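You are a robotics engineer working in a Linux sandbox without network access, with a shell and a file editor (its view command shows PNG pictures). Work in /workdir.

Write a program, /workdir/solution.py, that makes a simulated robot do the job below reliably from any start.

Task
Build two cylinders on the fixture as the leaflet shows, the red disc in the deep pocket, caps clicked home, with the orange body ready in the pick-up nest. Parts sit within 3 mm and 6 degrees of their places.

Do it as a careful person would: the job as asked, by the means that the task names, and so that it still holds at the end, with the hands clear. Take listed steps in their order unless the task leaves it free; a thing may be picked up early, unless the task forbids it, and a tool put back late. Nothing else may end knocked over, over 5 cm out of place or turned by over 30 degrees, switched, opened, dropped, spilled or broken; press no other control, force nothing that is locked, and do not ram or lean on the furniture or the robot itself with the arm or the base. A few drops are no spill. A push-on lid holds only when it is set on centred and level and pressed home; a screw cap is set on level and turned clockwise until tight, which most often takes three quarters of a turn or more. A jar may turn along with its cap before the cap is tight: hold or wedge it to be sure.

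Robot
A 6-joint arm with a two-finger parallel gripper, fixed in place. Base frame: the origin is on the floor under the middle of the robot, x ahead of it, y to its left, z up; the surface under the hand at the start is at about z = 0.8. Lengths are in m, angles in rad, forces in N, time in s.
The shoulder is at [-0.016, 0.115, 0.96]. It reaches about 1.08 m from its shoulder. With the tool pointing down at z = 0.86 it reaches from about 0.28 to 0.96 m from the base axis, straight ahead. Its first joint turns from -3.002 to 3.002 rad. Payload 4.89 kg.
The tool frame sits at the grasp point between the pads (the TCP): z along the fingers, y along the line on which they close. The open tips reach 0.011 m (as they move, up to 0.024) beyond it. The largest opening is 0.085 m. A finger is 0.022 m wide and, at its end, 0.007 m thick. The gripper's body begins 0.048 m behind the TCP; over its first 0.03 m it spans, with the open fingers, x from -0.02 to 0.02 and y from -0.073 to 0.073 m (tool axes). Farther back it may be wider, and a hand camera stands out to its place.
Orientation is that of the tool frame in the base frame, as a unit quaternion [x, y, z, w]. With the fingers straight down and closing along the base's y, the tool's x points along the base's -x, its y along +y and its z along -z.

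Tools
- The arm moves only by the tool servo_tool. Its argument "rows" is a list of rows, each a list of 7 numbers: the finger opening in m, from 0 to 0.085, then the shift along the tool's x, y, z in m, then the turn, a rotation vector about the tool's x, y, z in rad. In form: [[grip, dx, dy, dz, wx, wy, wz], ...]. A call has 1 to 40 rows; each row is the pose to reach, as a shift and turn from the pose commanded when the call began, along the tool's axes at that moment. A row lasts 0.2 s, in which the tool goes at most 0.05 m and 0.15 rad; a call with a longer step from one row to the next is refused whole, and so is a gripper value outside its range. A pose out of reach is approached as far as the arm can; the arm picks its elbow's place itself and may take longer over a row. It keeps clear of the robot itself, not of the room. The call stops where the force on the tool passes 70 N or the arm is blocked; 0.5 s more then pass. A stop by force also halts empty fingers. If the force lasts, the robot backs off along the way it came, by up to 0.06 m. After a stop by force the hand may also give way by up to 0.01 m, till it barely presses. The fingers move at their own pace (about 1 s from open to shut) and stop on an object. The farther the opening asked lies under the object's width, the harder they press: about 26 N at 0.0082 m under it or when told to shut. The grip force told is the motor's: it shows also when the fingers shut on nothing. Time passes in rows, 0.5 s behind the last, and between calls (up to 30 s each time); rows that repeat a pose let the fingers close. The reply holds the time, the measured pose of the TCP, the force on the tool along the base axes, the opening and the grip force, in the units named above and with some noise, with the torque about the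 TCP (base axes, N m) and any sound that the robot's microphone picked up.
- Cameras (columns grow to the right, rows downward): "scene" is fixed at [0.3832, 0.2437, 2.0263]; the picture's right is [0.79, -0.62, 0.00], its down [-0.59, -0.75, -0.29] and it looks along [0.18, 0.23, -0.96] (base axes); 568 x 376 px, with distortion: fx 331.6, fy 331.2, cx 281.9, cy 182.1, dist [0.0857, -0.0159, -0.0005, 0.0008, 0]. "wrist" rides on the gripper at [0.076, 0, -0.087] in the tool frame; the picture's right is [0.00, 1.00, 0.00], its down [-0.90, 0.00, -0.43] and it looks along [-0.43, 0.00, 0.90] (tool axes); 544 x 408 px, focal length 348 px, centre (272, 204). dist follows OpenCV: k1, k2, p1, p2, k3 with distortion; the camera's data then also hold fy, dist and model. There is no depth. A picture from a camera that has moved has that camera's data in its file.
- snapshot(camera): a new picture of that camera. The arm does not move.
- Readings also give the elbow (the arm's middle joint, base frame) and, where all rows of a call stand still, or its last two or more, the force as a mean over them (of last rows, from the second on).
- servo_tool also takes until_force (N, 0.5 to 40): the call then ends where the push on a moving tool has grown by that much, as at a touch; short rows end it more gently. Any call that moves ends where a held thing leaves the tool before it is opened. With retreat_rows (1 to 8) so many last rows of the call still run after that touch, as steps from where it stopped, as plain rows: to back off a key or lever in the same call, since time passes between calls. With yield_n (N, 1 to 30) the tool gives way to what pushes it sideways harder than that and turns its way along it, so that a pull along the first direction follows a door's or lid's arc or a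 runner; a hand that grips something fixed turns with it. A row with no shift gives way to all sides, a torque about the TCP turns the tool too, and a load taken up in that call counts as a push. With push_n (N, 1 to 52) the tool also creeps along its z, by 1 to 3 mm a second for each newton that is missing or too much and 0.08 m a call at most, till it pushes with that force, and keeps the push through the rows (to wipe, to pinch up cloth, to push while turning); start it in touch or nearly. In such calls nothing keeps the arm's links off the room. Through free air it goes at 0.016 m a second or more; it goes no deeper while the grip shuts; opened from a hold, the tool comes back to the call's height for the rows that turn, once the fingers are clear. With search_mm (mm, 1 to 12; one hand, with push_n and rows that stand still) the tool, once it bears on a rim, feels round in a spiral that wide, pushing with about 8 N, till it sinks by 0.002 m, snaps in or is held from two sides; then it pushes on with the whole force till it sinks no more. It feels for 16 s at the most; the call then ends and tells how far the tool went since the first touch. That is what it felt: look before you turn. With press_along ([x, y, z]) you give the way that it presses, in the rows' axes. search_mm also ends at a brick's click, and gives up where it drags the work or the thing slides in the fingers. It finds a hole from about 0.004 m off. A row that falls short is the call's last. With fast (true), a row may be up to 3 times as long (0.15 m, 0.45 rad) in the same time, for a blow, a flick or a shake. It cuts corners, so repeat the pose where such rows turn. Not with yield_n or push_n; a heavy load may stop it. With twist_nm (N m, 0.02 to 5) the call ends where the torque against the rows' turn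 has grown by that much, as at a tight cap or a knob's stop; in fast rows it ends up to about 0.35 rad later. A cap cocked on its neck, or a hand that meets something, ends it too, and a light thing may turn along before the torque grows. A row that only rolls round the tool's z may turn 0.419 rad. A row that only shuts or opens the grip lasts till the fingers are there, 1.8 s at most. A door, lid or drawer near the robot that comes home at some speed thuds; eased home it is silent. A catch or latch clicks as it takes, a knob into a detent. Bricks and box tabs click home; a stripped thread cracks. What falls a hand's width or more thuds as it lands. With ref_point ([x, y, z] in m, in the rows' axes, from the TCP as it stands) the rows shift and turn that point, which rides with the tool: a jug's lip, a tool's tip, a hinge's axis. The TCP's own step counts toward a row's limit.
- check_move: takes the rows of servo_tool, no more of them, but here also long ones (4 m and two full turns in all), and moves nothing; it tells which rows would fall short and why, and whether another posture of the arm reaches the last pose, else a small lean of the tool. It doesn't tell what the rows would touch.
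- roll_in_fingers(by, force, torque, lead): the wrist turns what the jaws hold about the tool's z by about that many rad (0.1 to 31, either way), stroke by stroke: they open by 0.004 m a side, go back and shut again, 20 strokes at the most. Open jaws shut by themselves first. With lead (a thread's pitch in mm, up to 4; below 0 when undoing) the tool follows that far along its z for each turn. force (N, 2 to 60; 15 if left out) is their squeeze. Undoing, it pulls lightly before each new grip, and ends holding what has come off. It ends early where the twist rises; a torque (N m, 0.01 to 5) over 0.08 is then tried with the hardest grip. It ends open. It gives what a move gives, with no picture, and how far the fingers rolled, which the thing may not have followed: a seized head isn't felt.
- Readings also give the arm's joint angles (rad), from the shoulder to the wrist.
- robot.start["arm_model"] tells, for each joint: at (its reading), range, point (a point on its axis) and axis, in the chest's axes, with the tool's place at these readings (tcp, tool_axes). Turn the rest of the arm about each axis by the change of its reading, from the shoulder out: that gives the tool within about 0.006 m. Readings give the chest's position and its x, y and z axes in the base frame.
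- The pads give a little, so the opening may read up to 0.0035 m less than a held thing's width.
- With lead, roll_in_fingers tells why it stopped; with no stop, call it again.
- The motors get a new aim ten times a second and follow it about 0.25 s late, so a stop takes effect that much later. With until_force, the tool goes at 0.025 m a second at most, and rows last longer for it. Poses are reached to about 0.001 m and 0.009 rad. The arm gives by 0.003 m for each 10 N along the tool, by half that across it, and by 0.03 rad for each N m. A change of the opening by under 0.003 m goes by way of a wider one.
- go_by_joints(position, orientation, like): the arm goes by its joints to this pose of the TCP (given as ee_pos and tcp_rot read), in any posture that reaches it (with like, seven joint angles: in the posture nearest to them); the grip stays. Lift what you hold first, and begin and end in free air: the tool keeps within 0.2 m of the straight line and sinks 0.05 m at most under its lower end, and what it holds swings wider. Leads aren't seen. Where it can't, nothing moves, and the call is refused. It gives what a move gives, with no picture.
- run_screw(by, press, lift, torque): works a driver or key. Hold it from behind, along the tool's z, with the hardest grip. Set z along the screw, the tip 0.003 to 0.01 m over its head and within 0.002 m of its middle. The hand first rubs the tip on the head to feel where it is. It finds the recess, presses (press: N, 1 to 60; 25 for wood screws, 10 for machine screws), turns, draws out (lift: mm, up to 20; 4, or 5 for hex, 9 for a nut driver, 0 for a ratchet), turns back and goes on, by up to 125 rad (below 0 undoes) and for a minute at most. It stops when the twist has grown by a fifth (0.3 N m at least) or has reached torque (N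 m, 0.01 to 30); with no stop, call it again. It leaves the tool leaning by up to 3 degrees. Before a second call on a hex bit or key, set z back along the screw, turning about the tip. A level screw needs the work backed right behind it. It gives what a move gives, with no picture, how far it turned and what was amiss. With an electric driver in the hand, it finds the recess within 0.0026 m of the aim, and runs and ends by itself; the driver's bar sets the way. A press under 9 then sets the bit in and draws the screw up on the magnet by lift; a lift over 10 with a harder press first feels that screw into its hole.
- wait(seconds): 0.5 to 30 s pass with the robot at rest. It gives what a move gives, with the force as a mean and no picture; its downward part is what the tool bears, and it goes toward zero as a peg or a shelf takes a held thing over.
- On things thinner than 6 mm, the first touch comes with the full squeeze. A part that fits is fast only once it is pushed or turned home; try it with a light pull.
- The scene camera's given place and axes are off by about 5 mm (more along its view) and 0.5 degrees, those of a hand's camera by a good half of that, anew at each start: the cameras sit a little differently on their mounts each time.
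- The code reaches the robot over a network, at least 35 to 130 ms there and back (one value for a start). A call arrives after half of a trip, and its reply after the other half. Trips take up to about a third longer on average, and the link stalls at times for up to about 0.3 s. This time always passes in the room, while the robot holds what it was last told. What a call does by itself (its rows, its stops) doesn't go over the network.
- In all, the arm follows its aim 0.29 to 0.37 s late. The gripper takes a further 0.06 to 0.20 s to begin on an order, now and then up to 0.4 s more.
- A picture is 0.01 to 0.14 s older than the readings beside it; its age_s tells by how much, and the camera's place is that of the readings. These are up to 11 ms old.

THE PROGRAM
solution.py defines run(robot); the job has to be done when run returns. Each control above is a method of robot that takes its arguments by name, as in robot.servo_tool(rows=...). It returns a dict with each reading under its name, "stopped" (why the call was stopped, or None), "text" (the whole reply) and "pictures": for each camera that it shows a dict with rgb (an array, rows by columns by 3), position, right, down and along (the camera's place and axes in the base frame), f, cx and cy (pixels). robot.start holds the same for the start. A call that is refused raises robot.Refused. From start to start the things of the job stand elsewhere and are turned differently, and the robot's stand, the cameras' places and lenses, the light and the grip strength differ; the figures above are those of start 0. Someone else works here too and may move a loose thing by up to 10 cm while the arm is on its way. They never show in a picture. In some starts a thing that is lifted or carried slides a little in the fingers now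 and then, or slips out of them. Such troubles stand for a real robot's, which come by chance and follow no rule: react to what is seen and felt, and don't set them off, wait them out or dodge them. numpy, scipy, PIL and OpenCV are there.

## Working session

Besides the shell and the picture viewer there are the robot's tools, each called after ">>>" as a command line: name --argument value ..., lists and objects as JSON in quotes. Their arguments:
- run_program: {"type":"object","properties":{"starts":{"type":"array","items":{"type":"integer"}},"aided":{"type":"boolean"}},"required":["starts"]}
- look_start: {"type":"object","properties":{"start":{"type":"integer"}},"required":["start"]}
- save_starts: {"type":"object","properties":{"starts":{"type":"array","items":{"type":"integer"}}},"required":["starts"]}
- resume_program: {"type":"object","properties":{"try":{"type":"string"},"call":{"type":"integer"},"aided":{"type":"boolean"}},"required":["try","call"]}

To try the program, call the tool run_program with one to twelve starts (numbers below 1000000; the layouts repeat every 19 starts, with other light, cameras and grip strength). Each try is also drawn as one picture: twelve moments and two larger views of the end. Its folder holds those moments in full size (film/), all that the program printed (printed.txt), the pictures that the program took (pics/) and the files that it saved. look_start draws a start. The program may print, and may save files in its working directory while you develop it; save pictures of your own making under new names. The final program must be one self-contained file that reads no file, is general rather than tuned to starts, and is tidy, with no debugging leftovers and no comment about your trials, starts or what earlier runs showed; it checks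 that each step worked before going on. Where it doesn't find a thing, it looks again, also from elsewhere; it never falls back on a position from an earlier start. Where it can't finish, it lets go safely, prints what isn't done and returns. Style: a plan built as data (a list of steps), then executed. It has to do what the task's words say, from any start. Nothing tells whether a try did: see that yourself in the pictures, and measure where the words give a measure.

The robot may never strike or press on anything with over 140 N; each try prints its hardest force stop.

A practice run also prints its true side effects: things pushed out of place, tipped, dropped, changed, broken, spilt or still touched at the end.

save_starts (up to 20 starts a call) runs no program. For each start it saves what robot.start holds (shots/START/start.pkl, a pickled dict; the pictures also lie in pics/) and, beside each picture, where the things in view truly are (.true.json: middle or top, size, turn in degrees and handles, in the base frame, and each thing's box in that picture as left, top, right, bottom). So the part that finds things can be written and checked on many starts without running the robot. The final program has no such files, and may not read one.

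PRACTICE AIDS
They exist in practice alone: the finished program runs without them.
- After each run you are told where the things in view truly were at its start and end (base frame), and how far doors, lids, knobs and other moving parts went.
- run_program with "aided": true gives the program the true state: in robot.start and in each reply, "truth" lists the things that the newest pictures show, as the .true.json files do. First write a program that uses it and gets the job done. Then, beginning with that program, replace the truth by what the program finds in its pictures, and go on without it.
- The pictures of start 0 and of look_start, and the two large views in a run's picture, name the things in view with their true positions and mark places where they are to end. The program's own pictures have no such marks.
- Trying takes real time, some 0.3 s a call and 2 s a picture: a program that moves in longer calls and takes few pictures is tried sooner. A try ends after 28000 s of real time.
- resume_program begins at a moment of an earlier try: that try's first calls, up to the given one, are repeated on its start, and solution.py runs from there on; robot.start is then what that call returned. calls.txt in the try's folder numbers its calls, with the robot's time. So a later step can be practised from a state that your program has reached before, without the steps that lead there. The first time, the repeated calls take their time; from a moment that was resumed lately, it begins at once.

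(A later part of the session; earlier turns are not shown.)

```bash
cd /workdir; cat src/b_see.py
```

```text
# ---------------------------------------------------------------- geometry

def turn(axis, degrees):
    """The rotation matrix for a turn about an axis."""
    return Rotation.from_rotvec(np.radians(degrees) * unit(axis)).as_matrix()


def unit(vectors):
    vectors = np.asarray(vectors, float)
    return vectors / np.maximum(np.linalg.norm(vectors, axis=-1, keepdims=True), 1e-9)


def across(axis):
    """Two unit vectors at right angles to the axis and to each other."""
    first = unit(np.cross(axis, UP if abs(axis[2]) < 0.9 else (1, 0, 0)))
    return first, np.cross(axis, first)


def apart(a, b):
    """The level distance between two places."""
    return float(np.hypot(a[0] - b[0], a[1] - b[1]))


def grid(reach, step, *directions):
    """All shifts up to the reach, in such steps, along the given directions."""
    ticks = np.arange(-round(reach / step), round(reach / step) + 1) * step
    return np.array(list(product(ticks, repeat=len(directions)))) @ np.array(directions, float)


def fingertip(opening):
    """How far the fingertips reach beyond the TCP at this opening."""
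    return np.sqrt(54.6 ** 2 - (opening / 2 - 7) ** 2) - 30.5


@dataclass(frozen=True)
class Pose:
    place: np.ndarray
    axes: np.ndarray

    def outward(self, points):
        """Points given in this pose's own axes, in the frame that the pose is given in."""
        return np.asarray(points, float) @ self.axes.T + self.place

    def inward(self, points):
        return (np.asarray(points, float) - self.place) @ self.axes

    def seen_from(self, frame):
        return Pose(frame.inward(self.place), frame.axes.T @ self.axes)

    def carrying(self, pose):
        return Pose(self.outward(pose.place), self.axes @ pose.axes)

    def shifted(self, shift):
        return Pose(self.place + shift, self.axes)


def hand(place, yaw, pitch=0):
    """A pose of the tool. At yaw 0 the fingers close along y; a pitch above 0 lifts the hand camera."""
    return Pose(np.array(place, float), turn(UP, yaw) @ np.diag([-1, 1, -1]) @ turn((0, 1, 0), pitch))


def hand_angles(pose):
    """The yaw, within the wrist's range, and the pitch of a pose of the tool."""
    yaw = np.degrees(np.arctan2(-pose.axes[0, 1], pose.axes[1, 1]))
    return (yaw + 120) % 360 - 120, np.degrees(np.arctan2(pose.axes[2, 0], -pose.axes[2, 2]))


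@dataclass(frozen=True)
class Part:
    """A part as it was seen: the middle of its foot, its axis and how well it fitted (0 to 1)."""

    kind: Kind
    foot: np.ndarray
    axis: np.ndarray = field(default_factory=UP.copy)
    fit: float = 0.0

    def at(self, height):
        return self.foot + height * self.axis

    @property
    def middle(self):
        return self.at(self.kind.height / 2)

    @property
    def tilt(self):
        return float(np.degrees(np.arccos(np.clip(self.axis[2], -1, 1))))

    @cached_property
    def rims(self):
        """Points on the rims of its cylinders."""
        return np.concatenate([circle(self.at(height), radius, self.axis, 3)[0]
                               for radius, *ends in self.kind.stack for height in ends])

    def turned(self, axis):
        """The part turned about its middle to this axis."""
        return Part(self.kind, self.middle - self.kind.height / 2 * unit(axis), unit(axis), self.fit)

    def seen_from(self, frame):
        return Part(self.kind, frame.inward(self.foot), self.axis @ frame.axes, self.fit)

    def carried_by(self, frame):
        return Part(self.kind, frame.outward(self.foot), frame.axes @ self.axis, self.fit)


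# ---------------------------------------------------------------- seeing

class View:
    """A picture, freed of distortion, colour cast and underexposure, with the pose of its camera."""

    def __init__(self, picture, frame, mount=np.zeros(6), tool=None, opening=None):
        left, _, right = np.linalg.svd(np.array([picture[k] for k in ("right", "down", "along")]).T)
        self.told = Pose(1000 * np.array(picture["position"]), left @ right)
        self.focal = np.array([picture["f"], picture.get("fy", picture["f"])])
        self.centre = np.array([picture["cx"], picture["cy"]])
        self.tool, self.opening, self.maps = tool, opening, {}
        self.set_camera(frame, mount)
        rgb = np.ascontiguousarray(picture["rgb"][..., :3])
        if np.any(picture.get("dist", 0)):
            lens = np.array([[self.focal[0], 0, self.centre[0]], [0, self.focal[1], self.centre[1]], [0, 0, 1]])
            rgb = cv2.undistort(rgb, lens, np.array(picture["dist"], float))
        rgb = rgb.astype(np.float32)
        self.glare = np.clip((rgb.max(2) - 235) / 15, 0, 1)
        lit = rgb[(rgb.min(2) > 50) & (self.glare == 0)][::16]
        cast = np.median(lit / lit.mean(1, keepdims=True), 0) if len(lit) else np.ones(3)
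        gain = np.clip(175 / (np.percentile(rgb[::4, ::4], 85) + 1), 1, 2.5)
        self.rgb = cv2.GaussianBlur((rgb * gain / cast).astype(np.float32), (0, 0), 0.6)

    def set_camera(self, frame, mount):
        """Places the camera in a frame, corrected by a shift and a turn along its own axes."""
        self.frame = frame
        self.camera = self.told.carrying(Pose(mount[:3], Rotation.from_rotvec(mount[3:]).as_matrix())).seen_from(frame)

    def pixels(self, points):
        local = self.camera.inward(points)
        return local[..., :2] / np.maximum(local[..., 2:], 1) * self.focal + self.centre

    def ray(self, pixel):
        return unit(self.camera.axes @ np.append((pixel - self.centre) / self.focal, 1))

    def on_level(self, pixel, z):
        ray = self.ray(pixel)
        return self.camera.place + ray * (z - self.camera.place[2]) / min(ray[2], -1e-3)

    @cached_property
    def free(self):
        """1 where the picture isn't covered by the fingers."""
        free = np.ones(self.rgb.shape[:2], np.uint8)
        if self.tool is not None:
            half, tip = self.opening / 2, fingertip(self.opening)
            finger = [(12, half - 0.5, tip + 1), (12, half + 9.5, tip + 1), (12, half - 0.5, tip - 38),
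                      (15, half + 24, tip - 38), (21, half + 2, tip - 62), (21, half + 70, tip - 62)]
            for side in (1, -1):
                corners = [(front * x, side * y, z) for x, y, z in finger for front in (1, -1)]
                hull = cv2.convexHull(self.pixels(self.frame.inward(self.tool.outward(corners))).astype(np.int32))
                cv2.fillConvexPoly(free, hull, 0)
        return cv2.erode(free, np.ones((5, 5)), borderValue=0).astype(np.float32)

    def shows(self, part, share=0.8):
        """Whether at least that share of a part's outline is in the picture and clear of the fingers."""
        if self.camera.inward(part.middle)[2] < 40:
            return False
        points = part_edges(self, part).points
        return sample(self.free, self.pixels(points[None])).mean() >= share

    def tinted(self, tint):
        if tint not in self.maps:
            self.maps[tint] = self.rgb @ np.array(tint, np.float32)
        return self.maps[tint]

    def coloured(self, kind):
        """How well each pixel has the colour of this kind of part, from 0 to 1."""
        if kind.hue not in self.maps:
            hue, saturation, value = cv2.split(cv2.cvtColor(self.rgb, cv2.COLOR_RGB2HSV))
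            if kind.hue:
                middle, spread, least = kind.hue
                off = np.abs((hue - middle - 5 * self.glare + 180) % 360 - 180) - 8 * self.glare
                tests = (spread - off) / 4 + 0.5, (saturation - least * (1 - self.glare / 2)) / 0.15, (saturation * value - 8) / 10
            else:
                warmth = cv2.GaussianBlur((self.rgb[..., 0] - self.rgb[..., 2]) / (value + 10), (0, 0), 0.8)
                tests = np.maximum(warmth / 0.055, self.glare), (0.2 - saturation) / 0.06, (value - 30) / 20
            self.maps[kind.hue] = np.clip(tests, 0, 1).prod(0)
        return self.maps[kind.hue]

    def covered(self, kind):
        """The kind's colour with the gaps filled in that such a part has."""
        if kind not in self.maps:
            brush = cv2.getStructuringElement(cv2.MORPH_ELLIPSE, (kind.gaps, kind.gaps))
            self.maps[kind] = cv2.morphologyEx(self.coloured(kind), cv2.MORPH_CLOSE, brush)
        return self.maps[kind]

    def outside(self, parts, border):
        """1 where the picture is clear of these parts by a border of about half so many pixels."""
        mask = np.ones(self.rgb.shape[:2], np.uint8)
        for part in parts:
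            if self.camera.inward(part.middle)[2] > 40:
                cv2.fillConvexPoly(mask, cv2.convexHull(self.pixels(part.rims).round().astype(np.int32)), 0)
        return cv2.erode(mask, np.ones((border, border))).astype(np.float32)

    def covered_apart_from(self, kind, parts):
        """What the kind covers, without those of the parts that could be taken for it."""
        return self.covered(kind) * self.outside([part for part in parts if kind.resembles(part.kind)], 5)

    def blobs(self, kind, z):
        """Patches of the kind's colour, as places at the height z, with their diameters."""
        mask = cv2.morphologyEx((self.coloured(kind) > 0.5).astype(np.uint8), cv2.MORPH_CLOSE, np.ones((3, 3)))
        _, _, stats, middles = cv2.connectedComponentsWithStats(mask)
        found = []
        for area, middle in zip(stats[1:, 4], middles[1:]):
            if area >= 6:
                place = self.on_level(middle, z)
                found.append((place, 2 * np.sqrt(area / np.pi) * self.camera.inward(place)[2] / self.focal[0]))
        return found

    def steps(self, image, points, normals, reach):
        """The image's fall across edges through these points, and where that could be seen."""
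        pixels, shift = self.pixels(points), reach * normals
        return sample(image, pixels - shift) - sample(image, pixels + shift), sample(self.free, pixels) * ~self.screened(points)

    def screened(self, points):
        """Which of the points lie inside or behind the solid hardware."""
        eye, hidden = self.camera.place, False
        for left, right, front, back, top in (HARDWARE[name] for name in SOLIDS):
            share = (eye[2] - top) / np.maximum(eye[2] - points[..., 2], 1)
            x, y = (eye[axis] + share * (points[..., axis] - eye[axis]) for axis in (0, 1))
            hidden = hidden | ((points[..., 2] < top - 4) & (x > left) & (x < right) & (y > front) & (y < back))
        return hidden

    def normals(self, points, tangents):
        along = unit(self.pixels(points + 0.1 * tangents) - self.pixels(points))
        return np.stack([along[:, 1], -along[:, 0]], 1)


def sample(image, pixels):
    if not pixels.size:
        return np.zeros(pixels.shape[:-1])
    return cv2.remap(image, pixels.astype(np.float32), None, cv2.INTER_LINEAR, borderMode=cv2.BORDER_REPLICATE)


def circle(middle, radius, axis=UP, spacing=1.5):
    """Points round a circle, with the outward direction at each."""
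    angles = np.linspace(0, 2 * np.pi, max(20, int(2 * np.pi * radius / spacing)), endpoint=False)
    first, second = across(axis)
    outward = np.outer(np.cos(angles), first) + np.outer(np.sin(angles), second)
    return middle + radius * outward, outward


def meets_cylinder(eye, points, part, cylinder, beyond):
    """Whether the sight lines to the points pass through a cylinder of the part, before or beyond them."""
    radius, bottom, top = cylinder
    depths = np.arange(0.7, 45, 0.7) * (1 if beyond else -1)
    local = points[:, None] + unit(points - eye)[:, None] * depths[:, None] - part.foot
    height = local @ part.axis
    inside = (height > bottom) & (height < top) & ((local ** 2).sum(2) - height ** 2 < radius ** 2)
    return inside.any(1)


@dataclass(frozen=True)
class Edges:
    """Points on the edges of a part, with their outward normals in a picture."""

    points: np.ndarray
    normals: np.ndarray
    outline: np.ndarray     # whether the background lies beyond a point
    piece: np.ndarray       # the cylinder that it belongs to

    def only(self, which):
        return Edges(self.points[..., which, :], self.normals[which], self.outline[which], self.piece[which])

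    def shifted(self, shifts):
        return replace(self, points=self.points + shifts[:, None])


def part_edges(view, part, lowest=-np.inf):
    """The edges of a part that face a view, down to the lowest height."""
    eye, axis, stack = view.camera.place, part.axis, part.kind.stack
    rise = (eye - part.foot) @ axis
    aside = eye - part.at(rise)
    pieces = []
    for index, cylinder in enumerate(stack):
        radius, bottom, top = cylinder
        own = []
        for height, face_seen in ((top, rise > top), (bottom, rise < bottom)):
            points, outward = circle(part.at(height), radius, axis)
            wall_seen = outward @ aside > radius
            seen = wall_seen | face_seen
            own.append((points[seen], np.cross(axis, outward[seen]), outward[seen], (wall_seen != face_seen)[seen]))
        distance = np.linalg.norm(aside)
        if distance > radius:
            spacing = 1.5 * np.linalg.norm(eye - part.foot) / distance
            heights = np.arange(bottom + spacing / 2, top, spacing)
            for side in (1, -1):
                outward = turn(axis, side * np.degrees(np.arccos(radius / distance))) @ unit(aside)
                ones = np.ones((len(heights), 1))
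                own.append((part.foot + np.outer(heights, axis) + radius * outward, ones * axis, ones * outward, ones[:, 0] > 0))
        for ring, height in part.kind.rings:
            if bottom <= height <= top and (rise > top if height else rise < 0):
                points, outward = circle(part.at(height), ring, axis)
                own.append((points, np.cross(axis, outward), outward, np.zeros(len(points), bool)))
        points, tangents, outward, outline = (np.concatenate(column) for column in zip(*own))
        seen = points[:, 2] > lowest
        for other in stack:
            if other is not cylinder:
                seen &= ~meets_cylinder(eye, points, part, other, False)
                outline &= ~meets_cylinder(eye, points, part, other, True)
        pieces.append((points[seen], tangents[seen], outward[seen], outline[seen], np.full(seen.sum(), index)))
    points, tangents, outward, outline, piece = (np.concatenate(column) for column in zip(*pieces))
    normals = view.normals(points, tangents)
    normals *= np.sign(((view.pixels(points + outward) - view.pixels(points)) * normals).sum(1, keepdims=True))
    return Edges(points, normals, outline, piece)


def seen_mean(values, seen):
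    """The mean over the edge points in sight; it fades where under half of them, or only a few, are."""
    return (values * seen).sum(-1) / np.maximum(seen.sum(-1), max(0.5 * seen.shape[-1], 15))


def outline_score(view, kind, edges):
    """How well the outline parts the kind's colour from its surroundings, for each set of points."""
    outline = edges.only(edges.outline)
    score = seen_mean(*view.steps(view.covered(kind), outline.points, outline.normals, kind.blur))
    return score if kind.hue else (score + edge_score(view, kind, edges, 1.3)) / 2


def line_score(view, tint, points, normals, reach, weights=1):
    """How much more the tint changes across the edges than along them, for each set of points."""
    fall, seen = view.steps(view.tinted(tint), points, normals, reach)
    along = view.steps(view.tinted(tint), points, normals[:, ::-1] * (1, -1), reach)[0]
    value = np.where(fall < 0, weights, 1) * (np.abs(fall) - np.abs(along))
    return seen_mean(value / (np.abs(value) + 8), seen)


def edge_score(view, kind, edges, reach=0.8):
    """How sharply the kind's tint changes across its edges, for each set of points.

    A white part has little colour to go by, so each of its cylinders has to show.
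    """
    if not kind.hue:
        pieces = [edges.only(edges.piece == index) for index in range(len(kind.stack))]
        scores = [line_score(view, kind.tint, own.points, own.normals, reach, np.where(own.outline, 0.6, 1)) for own in pieces]
        return (np.mean(scores, 0) + np.min(scores, 0)) / 2
    fall, seen = view.steps(view.tinted(kind.tint), edges.points, edges.normals, reach)
    value = np.where(edges.outline, fall, 0.7 * np.abs(fall))
    return seen_mean(value / np.sqrt(np.abs(value) + 10), seen)


def best_shift(views, part, shifts, score, lowest=-np.inf):
    total = sum(score(view, part.kind, part_edges(view, part, lowest).shifted(shifts)) for view in views)
    best = int(np.argmax(total))
    return replace(part, foot=part.foot + shifts[best], fit=float(total[best]) / len(views))


def scan(views, guess, reach, lowest=-np.inf):
    """The best fit for a part that stands like the guess, at its height and within the reach."""
    return best_shift(views, guess, grid(reach, 1, *LEVEL), outline_score, lowest)


def refine(views, part, directions=LEVEL, lowest=-np.inf, steps=(0.6, 0.3, 0.1)):
    """Shifts a part along the directions until its edges lie on those in the pictures."""
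    for step in steps:
        part = best_shift(views, part, grid(3 * step, step, *directions), edge_score, lowest)
    return best_shift(views, part, np.zeros((1, 3)), outline_score, lowest)
```

```bash
cd /workdir; cat src/c_find.py
```

```text
# ---------------------------------------------------------------- finding the station

def rigid_fit(nominal, seen, z):
    """The level frame at the height z that lays the nominal places best on the seen ones."""
    nominal, seen = (np.array(points)[:, :2] @ (1, 1j) for points in (nominal, seen))
    spin = np.vdot(nominal - nominal.mean(), seen - seen.mean())
    origin = seen.mean() - spin / abs(spin) * nominal.mean()
    return Pose(np.array([origin.real, origin.imag, z]), turn(UP, np.degrees(np.angle(spin))))


def match_station(view, tolerance, least):
    """The station's frame, from the pattern of at least so many coloured parts in a view, or None."""
    pairs = [(index, place) for index, step in enumerate(LANDMARKS)
             for place, size in view.blobs(step.kind, step.home[2] + step.kind.height / 2) if 18 < size < 70]
    homes = np.array([step.home for step in LANDMARKS], float)
    best, best_merit = None, least - 1
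    for (i, a), (j, b) in combinations(pairs, 2):
        if i == j or abs(apart(a, b) - apart(homes[i], homes[j])) > tolerance:
            continue
        expected = rigid_fit(homes[[i, j]], [a, b], 0).outward(homes)
        nearest = {index: place for index, place in sorted(pairs, key=lambda pair: -apart(pair[1], expected[pair[0]]))
                   if apart(place, expected[index]) < tolerance}
        merit = sum(1 - 0.3 * apart(place, expected[index]) / tolerance for index, place in nearest.items())
        if merit > best_merit:
            best, best_merit = rigid_fit(homes[list(nearest)], list(nearest.values()), 0), merit
    return view.frame.carrying(best) if best else None


def calibrate(views, parts):
    """How the hand camera sits on its mount, from views of the same upright parts from many sides.

    Returns the mount, the parts at their measured places, and the typical miss in pixels.
    """
    frame, mount = views[0].frame, np.zeros(6)
    tops = np.array([part.at(part.kind.height) for part in parts])
    spread = np.array([4, 4, 4, 0.01, 0.01, 0.01])
    for reach in (15, 3, 0):
        sightings = []
        for view, (index, part) in product(views, enumerate(parts)):
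            guess = Part(part.kind, tops[index] - part.kind.height * UP)
            if view.shows(guess):
                found = refine([view], scan([view], guess, reach) if reach else guess)
                if found.fit > 0.55:
                    sightings.append((view, index, view.pixels(found.at(part.kind.height))))

        def misses(values):
            for view in views:
                view.set_camera(frame, values[:6] * spread)
            places = values[6:].reshape(-1, 3)
            heights = places[:, 2] - [part.at(part.kind.height)[2] for part in parts]
            return np.concatenate([np.ravel([view.pixels(places[index]) - pixel for view, index, pixel in sightings]),
                                   0.2 * values[:6], heights - heights.mean(), 0.01 * (places - tops).ravel()])

        solution = least_squares(misses, np.append(mount / spread, tops), loss="soft_l1", f_scale=0.4)
        miss = np.median(np.abs(misses(solution.x)[:2 * len(sightings)])) if len(sightings) > 12 else np.inf
        mount, tops = solution.x[:6] * spread, solution.x[6:].reshape(-1, 3)
    return mount, [Part(part.kind, top - part.kind.height * UP) for part, top in zip(parts, tops)], miss


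def outline_of(lines, circles, z):
    """Points along level lines and circles, with their tangents."""
    points, tangents = [], []
    for line in lines:
        for a, b in zip(line, line[1:]):
            points.append(np.linspace((*a, z), (*b, z), int(apart(a, b) / 1.5) + 2)[1:-1])
            tangents.append(np.tile(unit((b[0] - a[0], b[1] - a[1], 0)), (len(points[-1]), 1)))
    for x, y, radius in circles:
        ring, outward = circle(np.array([x, y, z]), radius, spacing=1)
        points.append(ring)
        tangents.append(np.cross(UP, outward))
    return np.concatenate(points), np.concatenate(tangents)


def fit_outline(views, outline, reach):
    """The shift that lays an outline on the edges in the pictures, and how well it fits there."""
    points, tangents = outline_of(*outline)
    shift = np.zeros(3)
    for shifts, width in ((grid(reach, 0.8, *LEVEL), 1.5), (grid(1.5, 0.5, *AXES), 1), (grid(0.4, 0.1, *AXES), 1)):
        total = 0
        for view in views:
            normals = view.normals(points, tangents)
            total = total + line_score(view, WHITE.tint, points + shift + shifts[:, None], normals, width)
        shift = shift + shifts[np.argmax(total)]
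    return shift, float(total.max()) / len(views)


# ---------------------------------------------------------------- finding a part that isn't where it was

def newly_seen(view, earlier):
    """Where a picture differs from an earlier one that was taken from there, from 0 to 1."""
    size = view.rgb.shape[1::-1]
    corners = np.array(list(product((0.2, 0.8), repeat=2))) * size
    before = earlier.pixels([view.on_level(corner, 15) for corner in corners])
    warp = cv2.getPerspectiveTransform(before.astype(np.float32), corners.astype(np.float32))
    old = cv2.warpPerspective(earlier.rgb, warp, size, borderMode=cv2.BORDER_REPLICATE)
    old *= np.median((view.rgb + 1) / (old + 1), axis=(0, 1))
    near = np.ones((3, 3))
    change = np.maximum(view.rgb - cv2.dilate(old, near), cv2.erode(old, near) - view.rgb).max(2)
    return np.clip((change - 5) / 10, 0, 1)


def likely_places(views, maps, kind, places):
    """Those of the places that the maps of the views agree on best, with the best one first."""
    total, count = 0, 0
    for view, weights in zip(views, maps):
        radius = kind.radius * view.focal[0] / view.camera.place[2]
        near, around = (cv2.GaussianBlur(weights * view.free, (0, 0), share * radius) for share in (0.5, 2))
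        pixels = view.pixels(places)
        seen = sample(view.free, pixels) * ~view.screened(places)
        total = total + seen * np.sqrt(sample(near - around, pixels).clip(0))
        count = count + seen
    merit, places, found = (total / (count + 0.7)).ravel(), places.reshape(-1, 3), []
    while len(found) < 5 and merit.max() > 0.2:
        found.append(places[np.argmax(merit)])
        merit[np.linalg.norm(places - found[-1], axis=1) < 2.5 * kind.radius + 10] = 0
    return found


def block(low, high, step):
    """Places that fill a box, as rows of a table."""
    places = np.stack(np.meshgrid(*(np.arange(a, b + step, step) for a, b in zip(low, high))), -1)
    return places.reshape(len(places), -1, 3).astype(float)


def face_score(views, part):
    """How clearly the edges inside the outline are seen, which tell a part's top from its underside."""
    total = 0
    for view in views:
        edges = part_edges(view, part)
        inner = edges.only(~edges.outline).shifted(grid(0.5, 0.5, *LEVEL))
        total += (line_score(view, part.kind.tint, inner.points, inner.normals, 1).max() - 0.2) * len(inner.normals)
    return total


def coil_score(views, part):
    """How well the lines within a part's outline run round its axis, as the coils of a spring do."""
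    rings = [circle(part.at(height), part.kind.radius - 0.7, part.axis) for height in np.arange(2, part.kind.height, 2)]
    points, outward = (np.concatenate(column) for column in zip(*rings))
    tangents = np.cross(part.axis, outward)
    return np.mean([line_score(view, part.kind.tint, points[None], view.normals(points, tangents), 1) for view in views])


def fit_any_pose(views, kind, middle):
    """The best fit for a part that may stand, lie or lean in any way near this place."""
    def merit(part):
        return part.fit + (1.5 * coil_score(views, part) if kind is SPRING else 0)

    upright = Part(kind, middle - kind.height / 2 * UP)
    one_way = kind.stack[0][0] > kind.stack[-1][0]
    axes = [turn(UP, heading) @ turn((0, 1, 0), tilt) @ UP
            for tilt, step in ((0, 360), (25, 45), (50, 30), (75, 20), (90, 15), (108, 15), (135, 30), (180, 360))
            for heading in range(0, 360, step) if one_way or tilt < 90 or (tilt == 90 and heading < 180)]
    shifts = grid(6, 1.5, *AXES) * (1, 1, 2)
    fits = sorted((best_shift(views, upright.turned(axis), shifts, outline_score) for axis in axes), key=merit)[-4:]
    best = max(fits + [polish(views, part, outline_score) for part in fits], key=merit)
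    ways = [polish(views, best.turned(side * best.axis), edge_score) for side in ((1, -1) if kind.rings else (1,))]
    best = max(ways, key=lambda part: face_score(views, part))
    if not (one_way or kind.rings) and best.tilt > 90:
        best = best.turned(-best.axis)
    return best_shift(views, best, np.zeros((1, 3)), outline_score)


def polish(views, part, score, angles=(12, 6, 3, 1.5)):
    """Turns and shifts a part in ever smaller steps for as long as its fit improves."""
    for angle in angles:
        shifts = grid(angle / 4, angle / 8, *AXES)
        part = best_shift(views, part, shifts, score)
        for _ in range(4):
            tries = [best_shift(views, part.turned(turn(pivot, side * angle) @ part.axis), shifts, score)
                     for pivot in across(part.axis) for side in (1, -1)]
            best = max(tries, key=lambda other: other.fit)
            if best.fit <= part.fit:
                break
            part = best
    return part


def gleam_in_bore(views, kind, body):
    """How clearly the top of a piston or spring shows in the bore of a body, from 0 to 1."""
    height, bright, *dark = kind.gleam
    _, outward = circle(np.zeros(3), 7)
    middles = body.at(height) + np.concatenate([grid(3, 0.5, *LEVEL) + rise * UP for rise in range(-2, 5)])
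    total = 0
    for view in views:
        lustre = view.coloured(kind) * view.tinted(kind.tint).clip(0)
        light, *beside = (sample(lustre, view.pixels(middles[:, None] + radius * outward)) for radius in (bright, *dark))
        total = total + ((light - np.mean(beside, 0)) / (light + 15)).mean(1)
    return float(total.max()) / len(views)
```

```bash
cd /workdir; cat src/d_arm.py src/e_grasp.py
```

```text
# ---------------------------------------------------------------- the arm

class Trouble(Exception):
    """Something didn't go as planned."""


class Slip(Trouble):
    """The held part has left the fingers."""


class Arm:
    """Moves the hand in the station's frame and keeps track of the pose that it was told."""

    def __init__(self, robot):
        self.robot, self.reading = robot, robot.start
        self.frame = Pose(TABLE_HEIGHT * UP, AXES)
        self.mount = np.zeros(6)
        self.told = self.tool
        self.opening = 85
        self.held = None        # the part in the fingers, in the tool's axes

    @property
    def tool(self):
        return Pose(1000 * np.array(self.reading["ee_pos"]), Rotation.from_quat(self.reading["tcp_rot"]).as_matrix())

    @property
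    def pose(self):
        return self.tool.seen_from(self.frame)

    @property
    def aim(self):
        return self.told.seen_from(self.frame)

    @property
    def width(self):
        return 1000 * self.reading["width"]

    def look(self, camera="wrist"):
        picture = self.robot.snapshot(camera=camera)["pictures"][camera]
        if camera == "wrist":
            return View(picture, self.frame, self.mount, self.tool, self.width)
        return View(picture, self.frame)

    def send(self, poses, **options):
        """One call through the poses. Tells whether it ran to its end."""
        steps = [pose.seen_from(self.aim) for pose in poses]
        rows = [[self.opening / 1000, *(step.place / 1000), *Rotation.from_matrix(step.axes).as_rotvec()] for step in steps]
        try:
            self.reading = self.robot.servo_tool(rows=np.array(rows).tolist(), **options)
        except self.robot.Refused as refusal:
            raise Trouble(f"a move was refused ({refusal})") from refusal
        stopped, end = self.reading["stopped"], self.frame.carrying(poses[-1])
        if not stopped:
            self.told = end
        elif "row's line" in stopped:
            way = unit(end.place - self.told.place)
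            self.told = Pose(self.told.place + way * (way @ (self.tool.place - self.told.place)), end.axes)
        else:
            self.told = self.tool
        if self.held and (self.width < 3 or "left the tool" in (stopped or "")):
            name, self.held = self.held.kind.name, None
            raise Slip(f"the {name} slipped out of the fingers")
        return not stopped

    def follow(self, poses, pace=35, rest=3, **options):
        """Goes through the poses in straight lines, by at most the pace in each row."""
        corners = [np.append(pose.place, hand_angles(pose)) for pose in (self.aim, *poses)]
        path = []
        for a, b in zip(corners, corners[1:]):
            count = int(max(np.linalg.norm(b[:3] - a[:3]) / pace, np.abs(b[3:] - a[3:]).sum() / 7)) + 1
            path += [hand(values[:3], *values[3:]) for values in np.linspace(a, b, count + 1)[1:]]
        stretches = [path[first:first + 22] for first in range(0, len(path), 22)]
        stretches[-1] += path[-1:] * rest
        return all(self.send(stretch, **options) for stretch in stretches)

    def go(self, *poses, pace=35):
        """Goes through free air and makes sure that the hand has arrived."""
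        if not self.follow(poses, pace):
            raise Trouble("the arm was stopped on its way")
        for _ in range(3):
            miss = self.pose.seen_from(poses[-1])
            if np.linalg.norm(miss.place) < 6 and Rotation.from_matrix(miss.axes).magnitude() < 0.025:
                return
            self.told = self.tool
            self.follow(poses[-1:], 15)
        raise Trouble("a pose is out of reach")

    def shift(self, way, pace=10, **options):
        """Moves by so much from the pose told. Tells whether it got there without a stop."""
        return self.follow([self.aim.shifted(way)], pace, rest=2, **options)

    def settle(self, point, target, tolerance):
        """Brings a point that rides with the tool onto the target, going by the measured pose."""
        for _ in range(5):
            miss = target - self.pose.outward(point)
            if np.hypot(miss[0], miss[1]) < tolerance and abs(miss[2]) < tolerance + 0.5:
                return
            self.shift(miss * np.clip(0.2 + 0.25 * np.linalg.norm(miss), 0.4, 0.9))
        if np.linalg.norm(target - self.pose.outward(point)) > 2.5:
            raise Trouble("the hand didn't settle")

    def lower(self, depth, force, pace=1):
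        """Goes down by the depth at most. Tells whether it touched something with that force."""
        return not self.shift(-depth * UP, max(pace, depth / 20), until_force=force)

    def grip(self, opening):
        self.opening = min(opening, 85)
        self.send([self.aim] * 4)

    def release(self, spare=7):
        """Opens the fingers by so much beyond what they hold."""
        self.held, opening = None, self.width + spare + 1
        for _ in range(3):
            self.grip(opening)
            if self.width > self.opening - 3:
                return
        raise Trouble("the fingers didn't open")

    def rise(self):
        """Goes straight up to where the empty hand is clear of everything."""
        if self.aim.place[2] < TRAVEL_HEIGHT - 10:
            self.follow([self.aim.shifted(20 * UP), self.aim.shifted(max(TRAVEL_HEIGHT - self.aim.place[2], 20) * UP)], 18, rest=1)

    def travel(self, pose, opening=85):
        """Takes the empty hand to a pose, by way of the travel height."""
        self.rise()
        self.opening = opening
        self.go(*([pose.shifted((TRAVEL_HEIGHT - pose.place[2]) * UP)] if pose.place[2] < TRAVEL_HEIGHT else []), pose)

    def look_from(self, pose):
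        self.travel(pose)
        return self.look()


# ---------------------------------------------------------------- planning a grasp

YAW_RANGE = (-85, 195)
PITCH_RANGE = (-40, 70)


@dataclass(frozen=True)
class Grasp:
    pose: Pose
    opening: float
    width: float
    sure: bool      # whether it is known how the part will sit in the fingers
    cost: float


def hand_points(opening):
    """Points on the outside of the fingers, the gripper, the camera and the wrist, in the tool's axes."""
    half, tip = opening / 2, fingertip(opening)
    points = [(x, side * (half + share * thickness), tip - back)
              for back, thickness in ((0, 7), (8, 8), (17, 13), (27, 18), (38, 22), (55, 32))
              for x, share, side in product(np.linspace(-11, 11, 5), (0, 0.5, 1), (1, -1))]
    points += product((-20, 0, 20), np.linspace(-1, 1, 15) * (60 + 0.15 * opening), (-48, -78))
    points += product((55, 75, 95), np.linspace(-40, 40, 6), (-77,))
    wrist = [circle(-back * UP, radius, UP, 20)[0] for back, radius in ((85, 38), (160, 45), (242, 65))]
    return np.concatenate([points, *wrist])


class Ground:
    """The height over the table of some boxes and parts."""

    def __init__(self, boxes, parts):
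        self.boxes = np.array(list(boxes), float)
        self.discs = np.array([(*part.at((bottom + top) / 2)[:2], radius, part.at(top)[2] if part.tilt < 5 else part.rims[:, 2].max())
                               for part in parts for radius, bottom, top in part.kind.stack]).reshape(-1, 4)

    def clearance(self, points, margin):
        """How high the lowest of the points is over the ground, with everything made wider by the margin."""
        x, y = points[:, :1], points[:, 1:2]
        left, right, front, back, top = self.boxes.T
        boxes = top * ((x > left - margin) & (x < right + margin) & (y > front - margin) & (y < back + margin))
        middle_x, middle_y, radius, top = self.discs.T
        discs = top * (np.hypot(x - middle_x, y - middle_y) < radius + margin)
        return float((points[:, 2] - np.concatenate([boxes, discs], 1).max(1)).min())


def boxes_around(place, leads=True):
    """The boxes of the hardware, but for those that this place lies in, since they are hollow there."""
    return [(left, right, front, back, top) for left, right, front, back, top in (HARDWARE | LEADS if leads else HARDWARE).values()
            if not (left < place[0] < right and front < place[1] < back and place[2] < top - 3)]


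def upright_pitch(axis):
    """The pitch of the hand that brings an axis, given in the tool's axes, nearest to upright."""
    wanted = np.degrees(np.arctan2(axis[0], -axis[2]))
    return float(np.clip((wanted - np.mean(PITCH_RANGE) + 180) % 360 - 180 + np.mean(PITCH_RANGE), *PITCH_RANGE))


def grasp_options(part, ground, margin):
    """Ways to take hold of a part that keep the hand clear of the ground by the margin."""
    kind, standing = part.kind, part.tilt < 5
    _, bottom, top = kind.stack[-1]
    core = np.array([part.at(height) for height in np.arange(bottom + 0.25, top, 0.5)])
    heading = np.degrees(np.arctan2(part.axis[1], part.axis[0]))
    yaws = [*np.arange(-75, 196, 15), *(() if standing else np.clip((heading + np.array([-60, 120])) % 360 - 120, *YAW_RANGE))]
    slides = np.linspace(-1, 1, 3) * 3 if standing and margin > 1 else np.arange(-12, 13, 1.5 if margin > 1 else 1)
    tip, floor = fingertip(kind.width), part.rims[:, 2].min()
    for yaw, pitch, spare in product(yaws, (0, -20, PITCH_RANGE[0]), (12, 6)):
        axes = hand((0, 0, 0), yaw, pitch).axes
        square = abs(part.axis @ axes[:, 1]) < 0.15
        if pitch and (standing or not square or part.middle[1] > -60):
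            continue
        span = np.ptp(part.rims @ axes[:, 1])
        opening = min(min(span, kind.width + 4) + spare if standing else span + spare, 85)
        fingers = np.concatenate([hand_points(opening), hand_points(kind.width)])
        for along in slides:
            tips = part.at(kind.pinch) if standing else part.middle + 7 * axes[:, 2]
            pose = Pose(tips - axes @ (along, 0, tip), axes)
            points = pose.outward(fingers)
            lift = max(1.2 - ground.clearance(points, margin), 0 if standing else floor + 1 - points[:, 2].min(), 0)
            if standing and lift > (0 if margin > 1 else top - kind.pinch - 3):
                continue
            pose = pose.shifted(lift * UP)
            pinched, beside = (local[(np.abs(local[:, 0]) < 11 + slack) & (local[:, 2] < tip + slack)]
                               for local, slack in ((pose.inward(core), -1), (pose.inward(part.rims), 1.5)))
            length = len(pinched) / 2
            if length < 2:
                continue
            sure = square and np.abs(beside[:, 1]).max(initial=0) < kind.width / 2 + 1.5
            axis = part.axis @ axes
            left_over = Part(kind, UP, hand((0, 0, 0), 0, upright_pitch(axis)).axes @ axis).tilt if sure else part.tilt + 20
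            cost = (0.1 * max(left_over - 22, 0) + 3 * (not square) + 0.02 * abs(pitch) + abs(along) * (0.3 if standing else 0.05)
                    + (spare < 10) + lift * standing - 0.3 * min(length, 10))
            yield Grasp(pose, opening, kind.width if sure else span, sure, cost)


def plan_grasp(part, others, yaw, failed):
    """The best grasp near this yaw, and unlike the ones that have failed. Tight ones are a last resort."""
    def cost(grasp):
        like = sum(abs(grasp.pose.axes[:, 1] @ other.pose.axes[:, 1]) > 0.9 for other in failed
                   if apart(other.pose.place, grasp.pose.place) < 20)
        return grasp.cost + 0.004 * abs(hand_angles(grasp.pose)[0] - yaw) + 4 * like

    options = []
    for margin, leads, penalty in ((2.5, True, 0), (1, False, 5), (0, False, 9), (-2, False, 16)):
        if options and min(map(cost, options)) < penalty - 3:
            break
        ground = Ground(boxes_around(part.middle, leads), others)
        options += [replace(grasp, cost=grasp.cost + penalty) for grasp in grasp_options(part, ground, margin)]
    if not options:
        raise Trouble(f"the fingers can't get at the {part.kind.name}")
    return min(options, key=cost)
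```

```bash
cd /workdir; cat src/f_job.py
```

```text
# ---------------------------------------------------------------- the job

ATTEMPTS = 14
GOOD_FIT = 0.55


def peck_pattern():
    """Shifts to try, in the tool's x and y: rings round the aim, then along the pads, where a part can slide."""
    for radius, count in ((0, 1), (0.8, 6), (1.5, 10), (2.3, 12), (3.2, 2), (4, 2), (5, 2)):
        yield np.zeros(2)
        for angle in np.linspace(0, 2 * np.pi, count, endpoint=False):
            yield radius * np.array([np.cos(angle), np.sin(angle)])


class Job:
    """What is known of the station and its parts, and the actions that the plan names."""

    def __init__(self, robot):
        self.arm = Arm(robot)
        self.start = self.arm.tool
        self.survey = []        # the first pictures
        self.surveyed = {}      # for each step, its part as those pictures show it
        self.parts = {}         # for each step, its part as it was last seen
        self.strayed = set()    # the steps whose part may have moved since
        self.fallen = set()     # the steps whose part has fallen at some time
        self.missed = set()     # the steps whose part was searched for in vain, so that a fainter sight will do
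        self.bodies = {}        # for each site, the body in it
        self.failed = []        # grasps that didn't work

    def others(self, step):
        return [part for other, part in self.parts.items() if other is not step]

    # ------------------------------------------------------------ getting the lie of the land

    def prepare(self):
        for _ in range(3):
            try:
                self.find_station()
                return self.take_survey()
            except Trouble as trouble:
                print(f"Looking again: {trouble}.")
        raise Trouble("the station wasn't found")

    def first_sight(self):
        """The station's frame roughly, from the scene camera or else from turning the hand camera about."""
        arm, views = self.arm, []
        arm.frame = Pose(TABLE_HEIGHT * UP, AXES)
        for yaw in (0, 45, 90, -45, -90):
            arm.travel(hand(arm.frame.inward(self.start.place), yaw))
            views += [arm.look("scene"), arm.look()]
            for view, tolerance in product(views[-2:], (25, 40)):
                if frame := match_station(view, tolerance, 4):
                    return frame
        for view in views:
            if frame := match_station(view, 15, 3):
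                return frame
        raise Trouble("the parts rail isn't in sight")

    def find_station(self):
        arm = self.arm
        arm.frame = self.first_sight()
        for _ in range(4):
            frame = match_station(arm.look_from(hand(*OVERVIEW)), 15, 3)
            if frame is None:
                break
            moved, arm.frame = apart(frame.place, arm.frame.place), frame
            if moved < 20:
                return
        raise Trouble("the parts rail isn't under the hand")

    def take_survey(self):
        """Calibrates the hand camera, ties the frame to the fixture and the nest, and places the parts."""
        arm = self.arm
        views = [arm.look_from(hand(*stop)) for stop in SURVEY]
        arm.mount, parts, miss = calibrate(views, [Part(step.kind, np.array(step.home, float)) for step in LANDMARKS])
        if miss > 0.5:
            raise Trouble("the pictures of the parts don't agree")
        rise = np.median([part.foot[2] - step.home[2] for part, step in zip(parts, LANDMARKS)])
        self.reframe(views, Pose(rise * UP, AXES))
        nominal, seen = [], []
        for outline in (FIXTURE_OUTLINE, NEST_OUTLINE):
            middle = outline_of(*outline)[0].mean(0)
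            close = [view for view in views if view.camera.inward(middle)[2] < 240 and view.shows(Part(CAP, middle), 0.95)]
            shift, fit = fit_outline(close, outline, 18) if close else (None, 0)
            if fit < GOOD_FIT:
                raise Trouble("the fixture or the nest wasn't recognised")
            nominal.append(middle)
            seen.append(middle + shift)
        self.reframe(views, rigid_fit(nominal, seen, 0))
        self.survey = views
        for step in PLAN:
            guess = Part(step.kind, np.array(step.home, float))
            self.surveyed[step] = scan([view for view in views if view.shows(guess, 1)] or views[:1], guess, 27)
        self.parts = dict(self.surveyed)

    def reframe(self, views, correction):
        self.arm.frame = self.arm.frame.carrying(correction)
        for view in views:
            view.set_camera(self.arm.frame, self.arm.mount)

    # ------------------------------------------------------------ finding a part

    def inspect(self, place, yaws):
        """Pictures of a place from above, with the camera on different sides of it."""
        x, y = np.clip(place[0], -400, 400), np.clip(place[1], -230, 210)
        if y > 90:
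            x = np.clip(x, -235, 30)
        here = hand_angles(self.arm.aim)[0]
        order = yaws if abs(here - yaws[0]) <= abs(here - yaws[-1]) else yaws[::-1]
        return [self.arm.look_from(hand((x, y, max(TRAVEL_HEIGHT, place[2] + 85)), yaw)) for yaw in order]

    def locate(self, step):
        """The step's part as it is now: first where it was last seen, then wherever something has changed."""
        kind, last = step.kind, self.parts[step]
        if step not in self.strayed:
            views = self.inspect(last.middle, (90, 0))
            lowest = SHALLOW.rim if apart(last.foot, SHALLOW.floor) < 3 else -np.inf
            part = refine(views, scan(views, last, 8, lowest), AXES, lowest)
            if part.fit > GOOD_FIT and abs(part.foot[2] - last.foot[2]) < 3.5:
                return replace(part, foot=np.append(part.foot[:2], last.foot[2]))
            print(f"The {kind.name} isn't where it was.")
        best = Part(kind, last.foot)
        for place in self.clues(step):
            best = max(best, self.examine(step, place), key=lambda part: part.fit)
            if best.fit > GOOD_FIT + 0.1:
                break
        if best.fit < GOOD_FIT - (0.25 if step in self.missed else 0.1):
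            self.missed.add(step)
            raise Trouble(f"the {kind.name} wasn't found")
        return best

    def clues(self, step):
        """Places where the step's part may be, found by taking the first pictures again."""
        kind, last, first = step.kind, self.parts[step].middle, self.surveyed[step]
        if last[1] < -60:
            yield last
        taken = [self.surveyed[other] for other in PLAN[:PLAN.index(step)]]
        nearest = sorted(self.survey, key=lambda view: apart(view.on_level(view.centre - (0, 40), 0), last))
        views, maps, tried = [], [], []
        for batch, reach in ((nearest[:7], 140), (nearest[7:], 330)):
            for earlier in (view for view in self.survey if view in batch):
                pose = earlier.tool.seen_from(self.arm.frame)
                view = self.arm.look_from(hand(pose.place, *hand_angles(pose)))
                views.append(view)
                maps.append(newly_seen(view, earlier) * view.covered_apart_from(kind, self.others(step))
                            * (1 if kind.hue else 0.2 + 0.8 * view.outside(taken, 41)))
            low, high = np.maximum(last[:2] - reach, (-420, -230)), np.minimum(last[:2] + reach, (420, 300))
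            places = likely_places(views, maps, kind, block((*low, 4), (*high, 68), 4))
            showing = [view for view in views if view.shows(first)]
            if showing and scan(showing, first, 8).fit > GOOD_FIT:
                places.insert(0, first.middle)
            for place in places:
                if all(apart(place, other) > 10 for other in tried):
                    tried.append(place)
                    yield place
        yield np.array(step.home) + kind.height / 2 * UP

    def examine(self, step, place):
        """The step's part in whatever pose fits best near this place."""
        kind, others = step.kind, self.others(step)
        views = self.inspect(place, (180, 90, 0))
        maps = [view.covered_apart_from(kind, others) for view in views]
        place = (likely_places(views, maps, kind, block(place - 20, place + 20, 2)) or [place])[0]
        part = fit_any_pose(views, kind, place)
        if part.tilt < (4 if kind.rings else 12):
            part = refine(views, part.turned(UP), AXES)
        if any(kind.resembles(other.kind) and np.linalg.norm(part.middle - other.middle) < 0.4 * other.kind.radius for other in others):
            return replace(part, fit=0)
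        return part

    # ------------------------------------------------------------ taking and carrying

    def pick(self, step, part):
        """Grips the part and notes how it sits in the fingers."""
        arm, kind = self.arm, step.kind
        grasp = plan_grasp(part, self.others(step), step.site.yaw, self.failed)
        tips = fingertip(grasp.width) * UP
        target = grasp.pose.outward(tips)
        above = 8 - Ground(boxes_around(part.middle), [part, *self.others(step)]).clearance(grasp.pose.outward(hand_points(grasp.opening)), 12)
        arm.travel(grasp.pose.shifted(above * UP), grasp.opening)
        arm.settle(tips, target + above * UP, 0.9 if grasp.cost < 4 else 0.4)
        self.confirm(part)
        self.failed.append(grasp)
        if not self.reach_down(tips, target):
            raise Trouble(f"the fingers touched something above the {kind.name}")
        arm.grip(0)
        least, most = (kind.width - 4.5, kind.width + 2) if grasp.sure else (3, 80)
        if not least < arm.width < most:
            self.strayed.add(step)
            arm.grip(grasp.opening)
            raise Trouble(f"the fingers didn't close on the {kind.name} as expected")
        self.failed.pop()
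        held = part.seen_from(arm.pose)
        if grasp.sure:
            held = held.turned(held.axis * (1, 0, 1))
            held = replace(held, foot=held.foot * (1, 0, 1))
        arm.held = held
        return grasp

    def reach_down(self, tips, target):
        """Lowers the fingertips to the target. Where they land on an edge, they try a little to either side."""
        arm = self.arm
        for aside in (0, -0.6, 0.6, -1.2, 1.2, 0):
            if not arm.lower(arm.pose.outward(tips)[2] - target[2], 5, 3):
                arm.settle(tips, target, 0.8)
                return True
            short = arm.pose.outward(tips)[2] - target[2]
            arm.shift((1.2 if short < 3 else 3) * UP)
            if short < 3:
                return True
            arm.settle(tips, target + (short + 3) * UP + aside * arm.pose.axes[:, 0], 0.3)
        return False

    def confirm(self, part):
        """Makes sure with a last look that the part is still under the hand."""
        view = self.arm.look()
        if part.tilt < 5 and view.shows(part, 0.6):
            seen = scan([view], part, 6)
            if seen.fit < 0.3 or (seen.fit > GOOD_FIT and apart(seen.foot, part.foot) > 2.5):
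                raise Trouble(f"the {part.kind.name} is no longer under the hand")

    def sight_held(self):
        """Looks whether the held part has slid down or turned between the pads."""
        arm = self.arm
        pose, views = arm.pose, [arm.look()]
        part, down = arm.held.carried_by(pose), pose.axes[:, 2]
        pinched, fits = part.at((part.kind.pinch + part.kind.height) / 2), {}
        for angle in range(-24, 25, 2):
            lean = turn(pose.axes[:, 1], angle)
            guess = Part(part.kind, pinched + lean @ (part.foot - pinched), lean @ part.axis)
            fits[angle] = best_shift(views, best_shift(views, guess, grid(10, 0.5, down), outline_score), grid(1.5, 0.15, down), edge_score)
        angle = max(fits, key=lambda other: fits[other].fit)
        seen = fits[angle if abs(angle) > 3 else 0]
        if np.linalg.norm(seen.foot - part.foot) > 1.5:
            print(f"The {part.kind.name} has slid in the fingers.")
            arm.held = seen.seen_from(pose)

    def carry(self, step, goal, yaw):
        """Carries the held part low over the hardware, by way of the gate if it has to cross the duct."""
        arm = self.arm
        start, (first_yaw, pitch) = arm.aim.place, hand_angles(arm.aim)
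        stops = [(start[0], start[1], first_yaw)]
        if (start[1] < 150) != (goal[1] < 150) or 30 < start[1] < 150:
            gate = np.clip(start[0] if start[1] > 30 else goal[0], *GATE)
            stops.append((gate, np.clip(start[1], 0, 165), first_yaw))
            stops.append((gate, np.clip(goal[1], 0, 165), yaw))
        stops.append((goal[0], goal[1], yaw))
        load = np.concatenate([hand_points(arm.width), arm.held.rims])
        swept = np.concatenate([hand((x, y, 0), turned, pitch).outward(load)
                                for a, b in zip(stops, stops[1:]) for x, y, turned in np.linspace(a, b, 25)])
        ground = Ground((HARDWARE | LEADS).values(), self.others(step))
        height = max(9 - ground.clearance(swept, 5), start[2] + 10)
        self.strayed.add(step)
        if not arm.shift((height - start[2]) * UP, 12):
            raise Trouble(f"the {step.kind.name} is caught")
        arm.go(*(hand((x, y, height), turned, pitch) for x, y, turned in stops[1:]), pace=22)

    def lay_down(self, step, stand_up):
        """Puts the held part on the bare table, turned as near to upright as the hand allows."""
        arm = self.arm
        pitch = upright_pitch(arm.held.axis) if stand_up else hand_angles(arm.aim)[1]
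        yaw = 0 if stand_up else min((0, 90, 180), key=lambda turned: (hand((0, 0, 0), turned).axes @ arm.held.axis)[0])
        self.carry(step, BARE_TABLE, yaw)
        tilted = hand((*BARE_TABLE, 0), yaw, pitch)
        load = np.concatenate([hand_points(arm.width), hand_points(arm.width + 16), arm.held.rims])
        middle = tilted.outward(arm.held.middle)
        resting = tilted.shifted((BARE_TABLE[0] - middle[0], BARE_TABLE[1] - middle[1], -tilted.outward(load)[:, 2].min()))
        arm.go(resting.shifted(22 * UP), pace=12)
        if not arm.lower(14, 4, 2):
            arm.lower(14, 3)
        self.parts[step] = arm.held.carried_by(arm.pose)
        arm.shift(0.8 * UP)
        arm.release(15)
        arm.shift(40 * UP)

    # ------------------------------------------------------------ the actions of the plan

    def bring(self, step, goal, rim):
        """Carries the held part over the goal and holds it upright above the rim."""
        arm = self.arm
        self.carry(step, goal, step.site.yaw)
        if step.kind.rings:
            self.sight_held()
        axes, above = hand((0, 0, 0), step.site.yaw, upright_pitch(arm.held.axis)).axes, np.append(goal[:2], rim + 10)
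        arm.go(Pose(above - axes @ arm.held.foot, axes), pace=10)
        arm.settle(arm.held.foot, above, 1.2)

    def foot_height(self):
        return self.arm.pose.outward(self.arm.held.foot)[2]

    def enter(self, goal, rim, least, floor, force):
        """Lowers the held part toward the floor. If it sticks before the least depth, it is tried a little aside."""
        arm = self.arm
        if arm.lower(self.foot_height() - rim - 2.5, force, 1.5):
            rim = self.foot_height()
            arm.shift(2.5 * UP)
        for aside in peck_pattern():
            arm.settle(arm.held.foot, np.append(goal[:2] + arm.pose.axes[:2, :2] @ aside, rim + 2.5), 0.55)
            if not arm.lower(self.foot_height() - floor, force) or self.foot_height() < rim - least:
                return
            rim = max(rim, self.foot_height())
            arm.shift((rim + 2.5 - self.foot_height()) * UP)
        raise Trouble(f"the {arm.held.kind.name} doesn't go in")

    def seat(self, step):
        goal, rim = np.array(step.site.floor), step.site.rim
        self.bring(step, goal, rim)
        self.enter(goal, rim, max(rim - goal[2] - 3, 1.5), goal[2] - 3, 5)
        self.let_go(step)

    def insert(self, step):
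        """The part is let go inside the bore, with the fingertips still above the body."""
        arm, body = self.arm, self.bodies[step.site]
        top = body.at(body.kind.height)
        self.bring(step, top, top[2])
        below_tips = arm.pose.outward(hand_points(arm.width))[:, 2].min() - self.foot_height()
        self.enter(top, top[2] - RECESS, 1.8, top[2] + 2 - below_tips, 3)
        self.let_go(step)

    def close(self, step):
        body = self.bodies[step.site]
        top = body.at(body.kind.height)
        self.bring(step, top, top[2])
        self.enter(top, top[2] + 0.8, 2.2, top[2] - RECESS - 1, 6)
        self.arm.lower(self.foot_height() - top[2] + RECESS + 4, 10)
        self.let_go(step)

    def let_go(self, step):
        self.parts[step] = self.arm.held.carried_by(self.arm.pose)
        self.arm.release()
        self.arm.rise()

    # ------------------------------------------------------------ checking

    def is_done(self, step):
        """Looks whether the step's part is in its place. A cap is also pressed home and felt."""
        site, kind, body = step.site, step.kind, self.bodies.get(step.site)
        if self.arm.held or step not in self.strayed or apart(self.parts[step].foot, site.floor) > 45:
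            return False
        if step.action == "insert":
            views = [self.arm.look_from(hand(body.foot + (45, 0, TRAVEL_HEIGHT - body.foot[2]), 0)), *self.inspect(body.middle, (90,))]
            seen = refine(views, body, LEVEL, site.rim)
            if seen.fit < 0.45 or gleam_in_bore(views, kind, body) < 0.3:
                return False
            self.bodies[site] = seen
            self.parts[step] = Part(kind, body.at(2))
            return True
        foot = body.at(body.kind.height - RECESS) if body else np.array(site.floor)
        lowest = foot[2] + RECESS - 0.5 if body else site.rim
        views = self.inspect(foot, (90, 0))
        part = refine(views, scan(views, Part(kind, foot), 4, lowest), AXES, lowest)
        if part.fit < 0.45 or apart(part.foot, foot) > 2.2 or abs(part.foot[2] - foot[2]) > (4.5 if body else 2):
            return False
        if step in self.fallen and face_score(views, part) < face_score(views, part.turned(-UP)):
            return False
        if body and not self.press_home(step, foot + kind.height * UP):
            return False
        self.parts[step] = replace(part, foot=np.append(part.foot[:2], foot[2]))
        self.bodies.setdefault(site, self.parts[step])
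        return True

    def press_home(self, step, top):
        """Presses a cap with the shut fingers. Tells whether its top is then as low as that of a clicked one."""
        arm, tips = self.arm, fingertip(0) * UP
        arm.travel(hand(top + (fingertip(0) + 14) * UP, step.site.yaw), 0)
        arm.grip(0)
        for force in (20, 30, 38):
            arm.settle(tips, top + 7 * UP, 1)
            arm.lower(20, force)
            pressed = arm.pose.outward(tips)[2]
            arm.shift((top[2] + 7 - pressed) * UP)
            if abs(pressed - top[2] - 0.3) < 1.5:
                return True
        return False

    # ------------------------------------------------------------ carrying out a step

    def attempt(self, step):
        """Fetches the step's part and either puts it in its place or, if it has fallen over, stands it up."""
        arm = self.arm
        try:
            if arm.held:
                self.lay_down(step, True)
            part = self.parts[step] = self.locate(step)
            if part.tilt < 5:
                self.strayed.discard(step)
                self.pick(step, part)
                getattr(self, step.action)(step)
            else:
                print(f"The {step.kind.name} has fallen over and is stood up again.")
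                self.fallen.add(step)
                self.strayed.add(step)
                self.lay_down(step, self.pick(step, part).sure)
        except Slip as slip:
            print(f"Trouble: {slip}.")
            self.fallen.add(step)
            self.strayed.add(step)
            self.parts[step] = Part(step.kind, arm.pose.place * (1, 1, 0))

    def perform(self, step):
        """Tries a step until a check shows that it is done. Tells whether it came to that."""
        for action in (self.attempt, self.is_done) * ATTEMPTS:
            try:
                if action(step):
                    return True
            except Trouble as trouble:
                print(f"Trouble: {trouble}.")
        return False

    def leave(self, step):
        """Lets go of what is held, on the bare table, and takes the hand away."""
        try:
            if self.arm.held:
                self.lay_down(step, True)
            if self.survey:
                self.arm.travel(hand(*OVERVIEW))
        except Trouble as trouble:
            print(f"Trouble: {trouble}.")


def run(robot):
    job, steps = Job(robot), list(PLAN)
    try:
        job.prepare()
        while steps and job.perform(steps[0]):
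            print(f"Done: {steps.pop(0)}.")
    except Exception as error:
        print(f"Stopped: {error}.")
    job.leave(steps[0] if steps else None)
    print("Not done: " + "; ".join(map(str, steps)) + "." if steps else "The job is done.")
```

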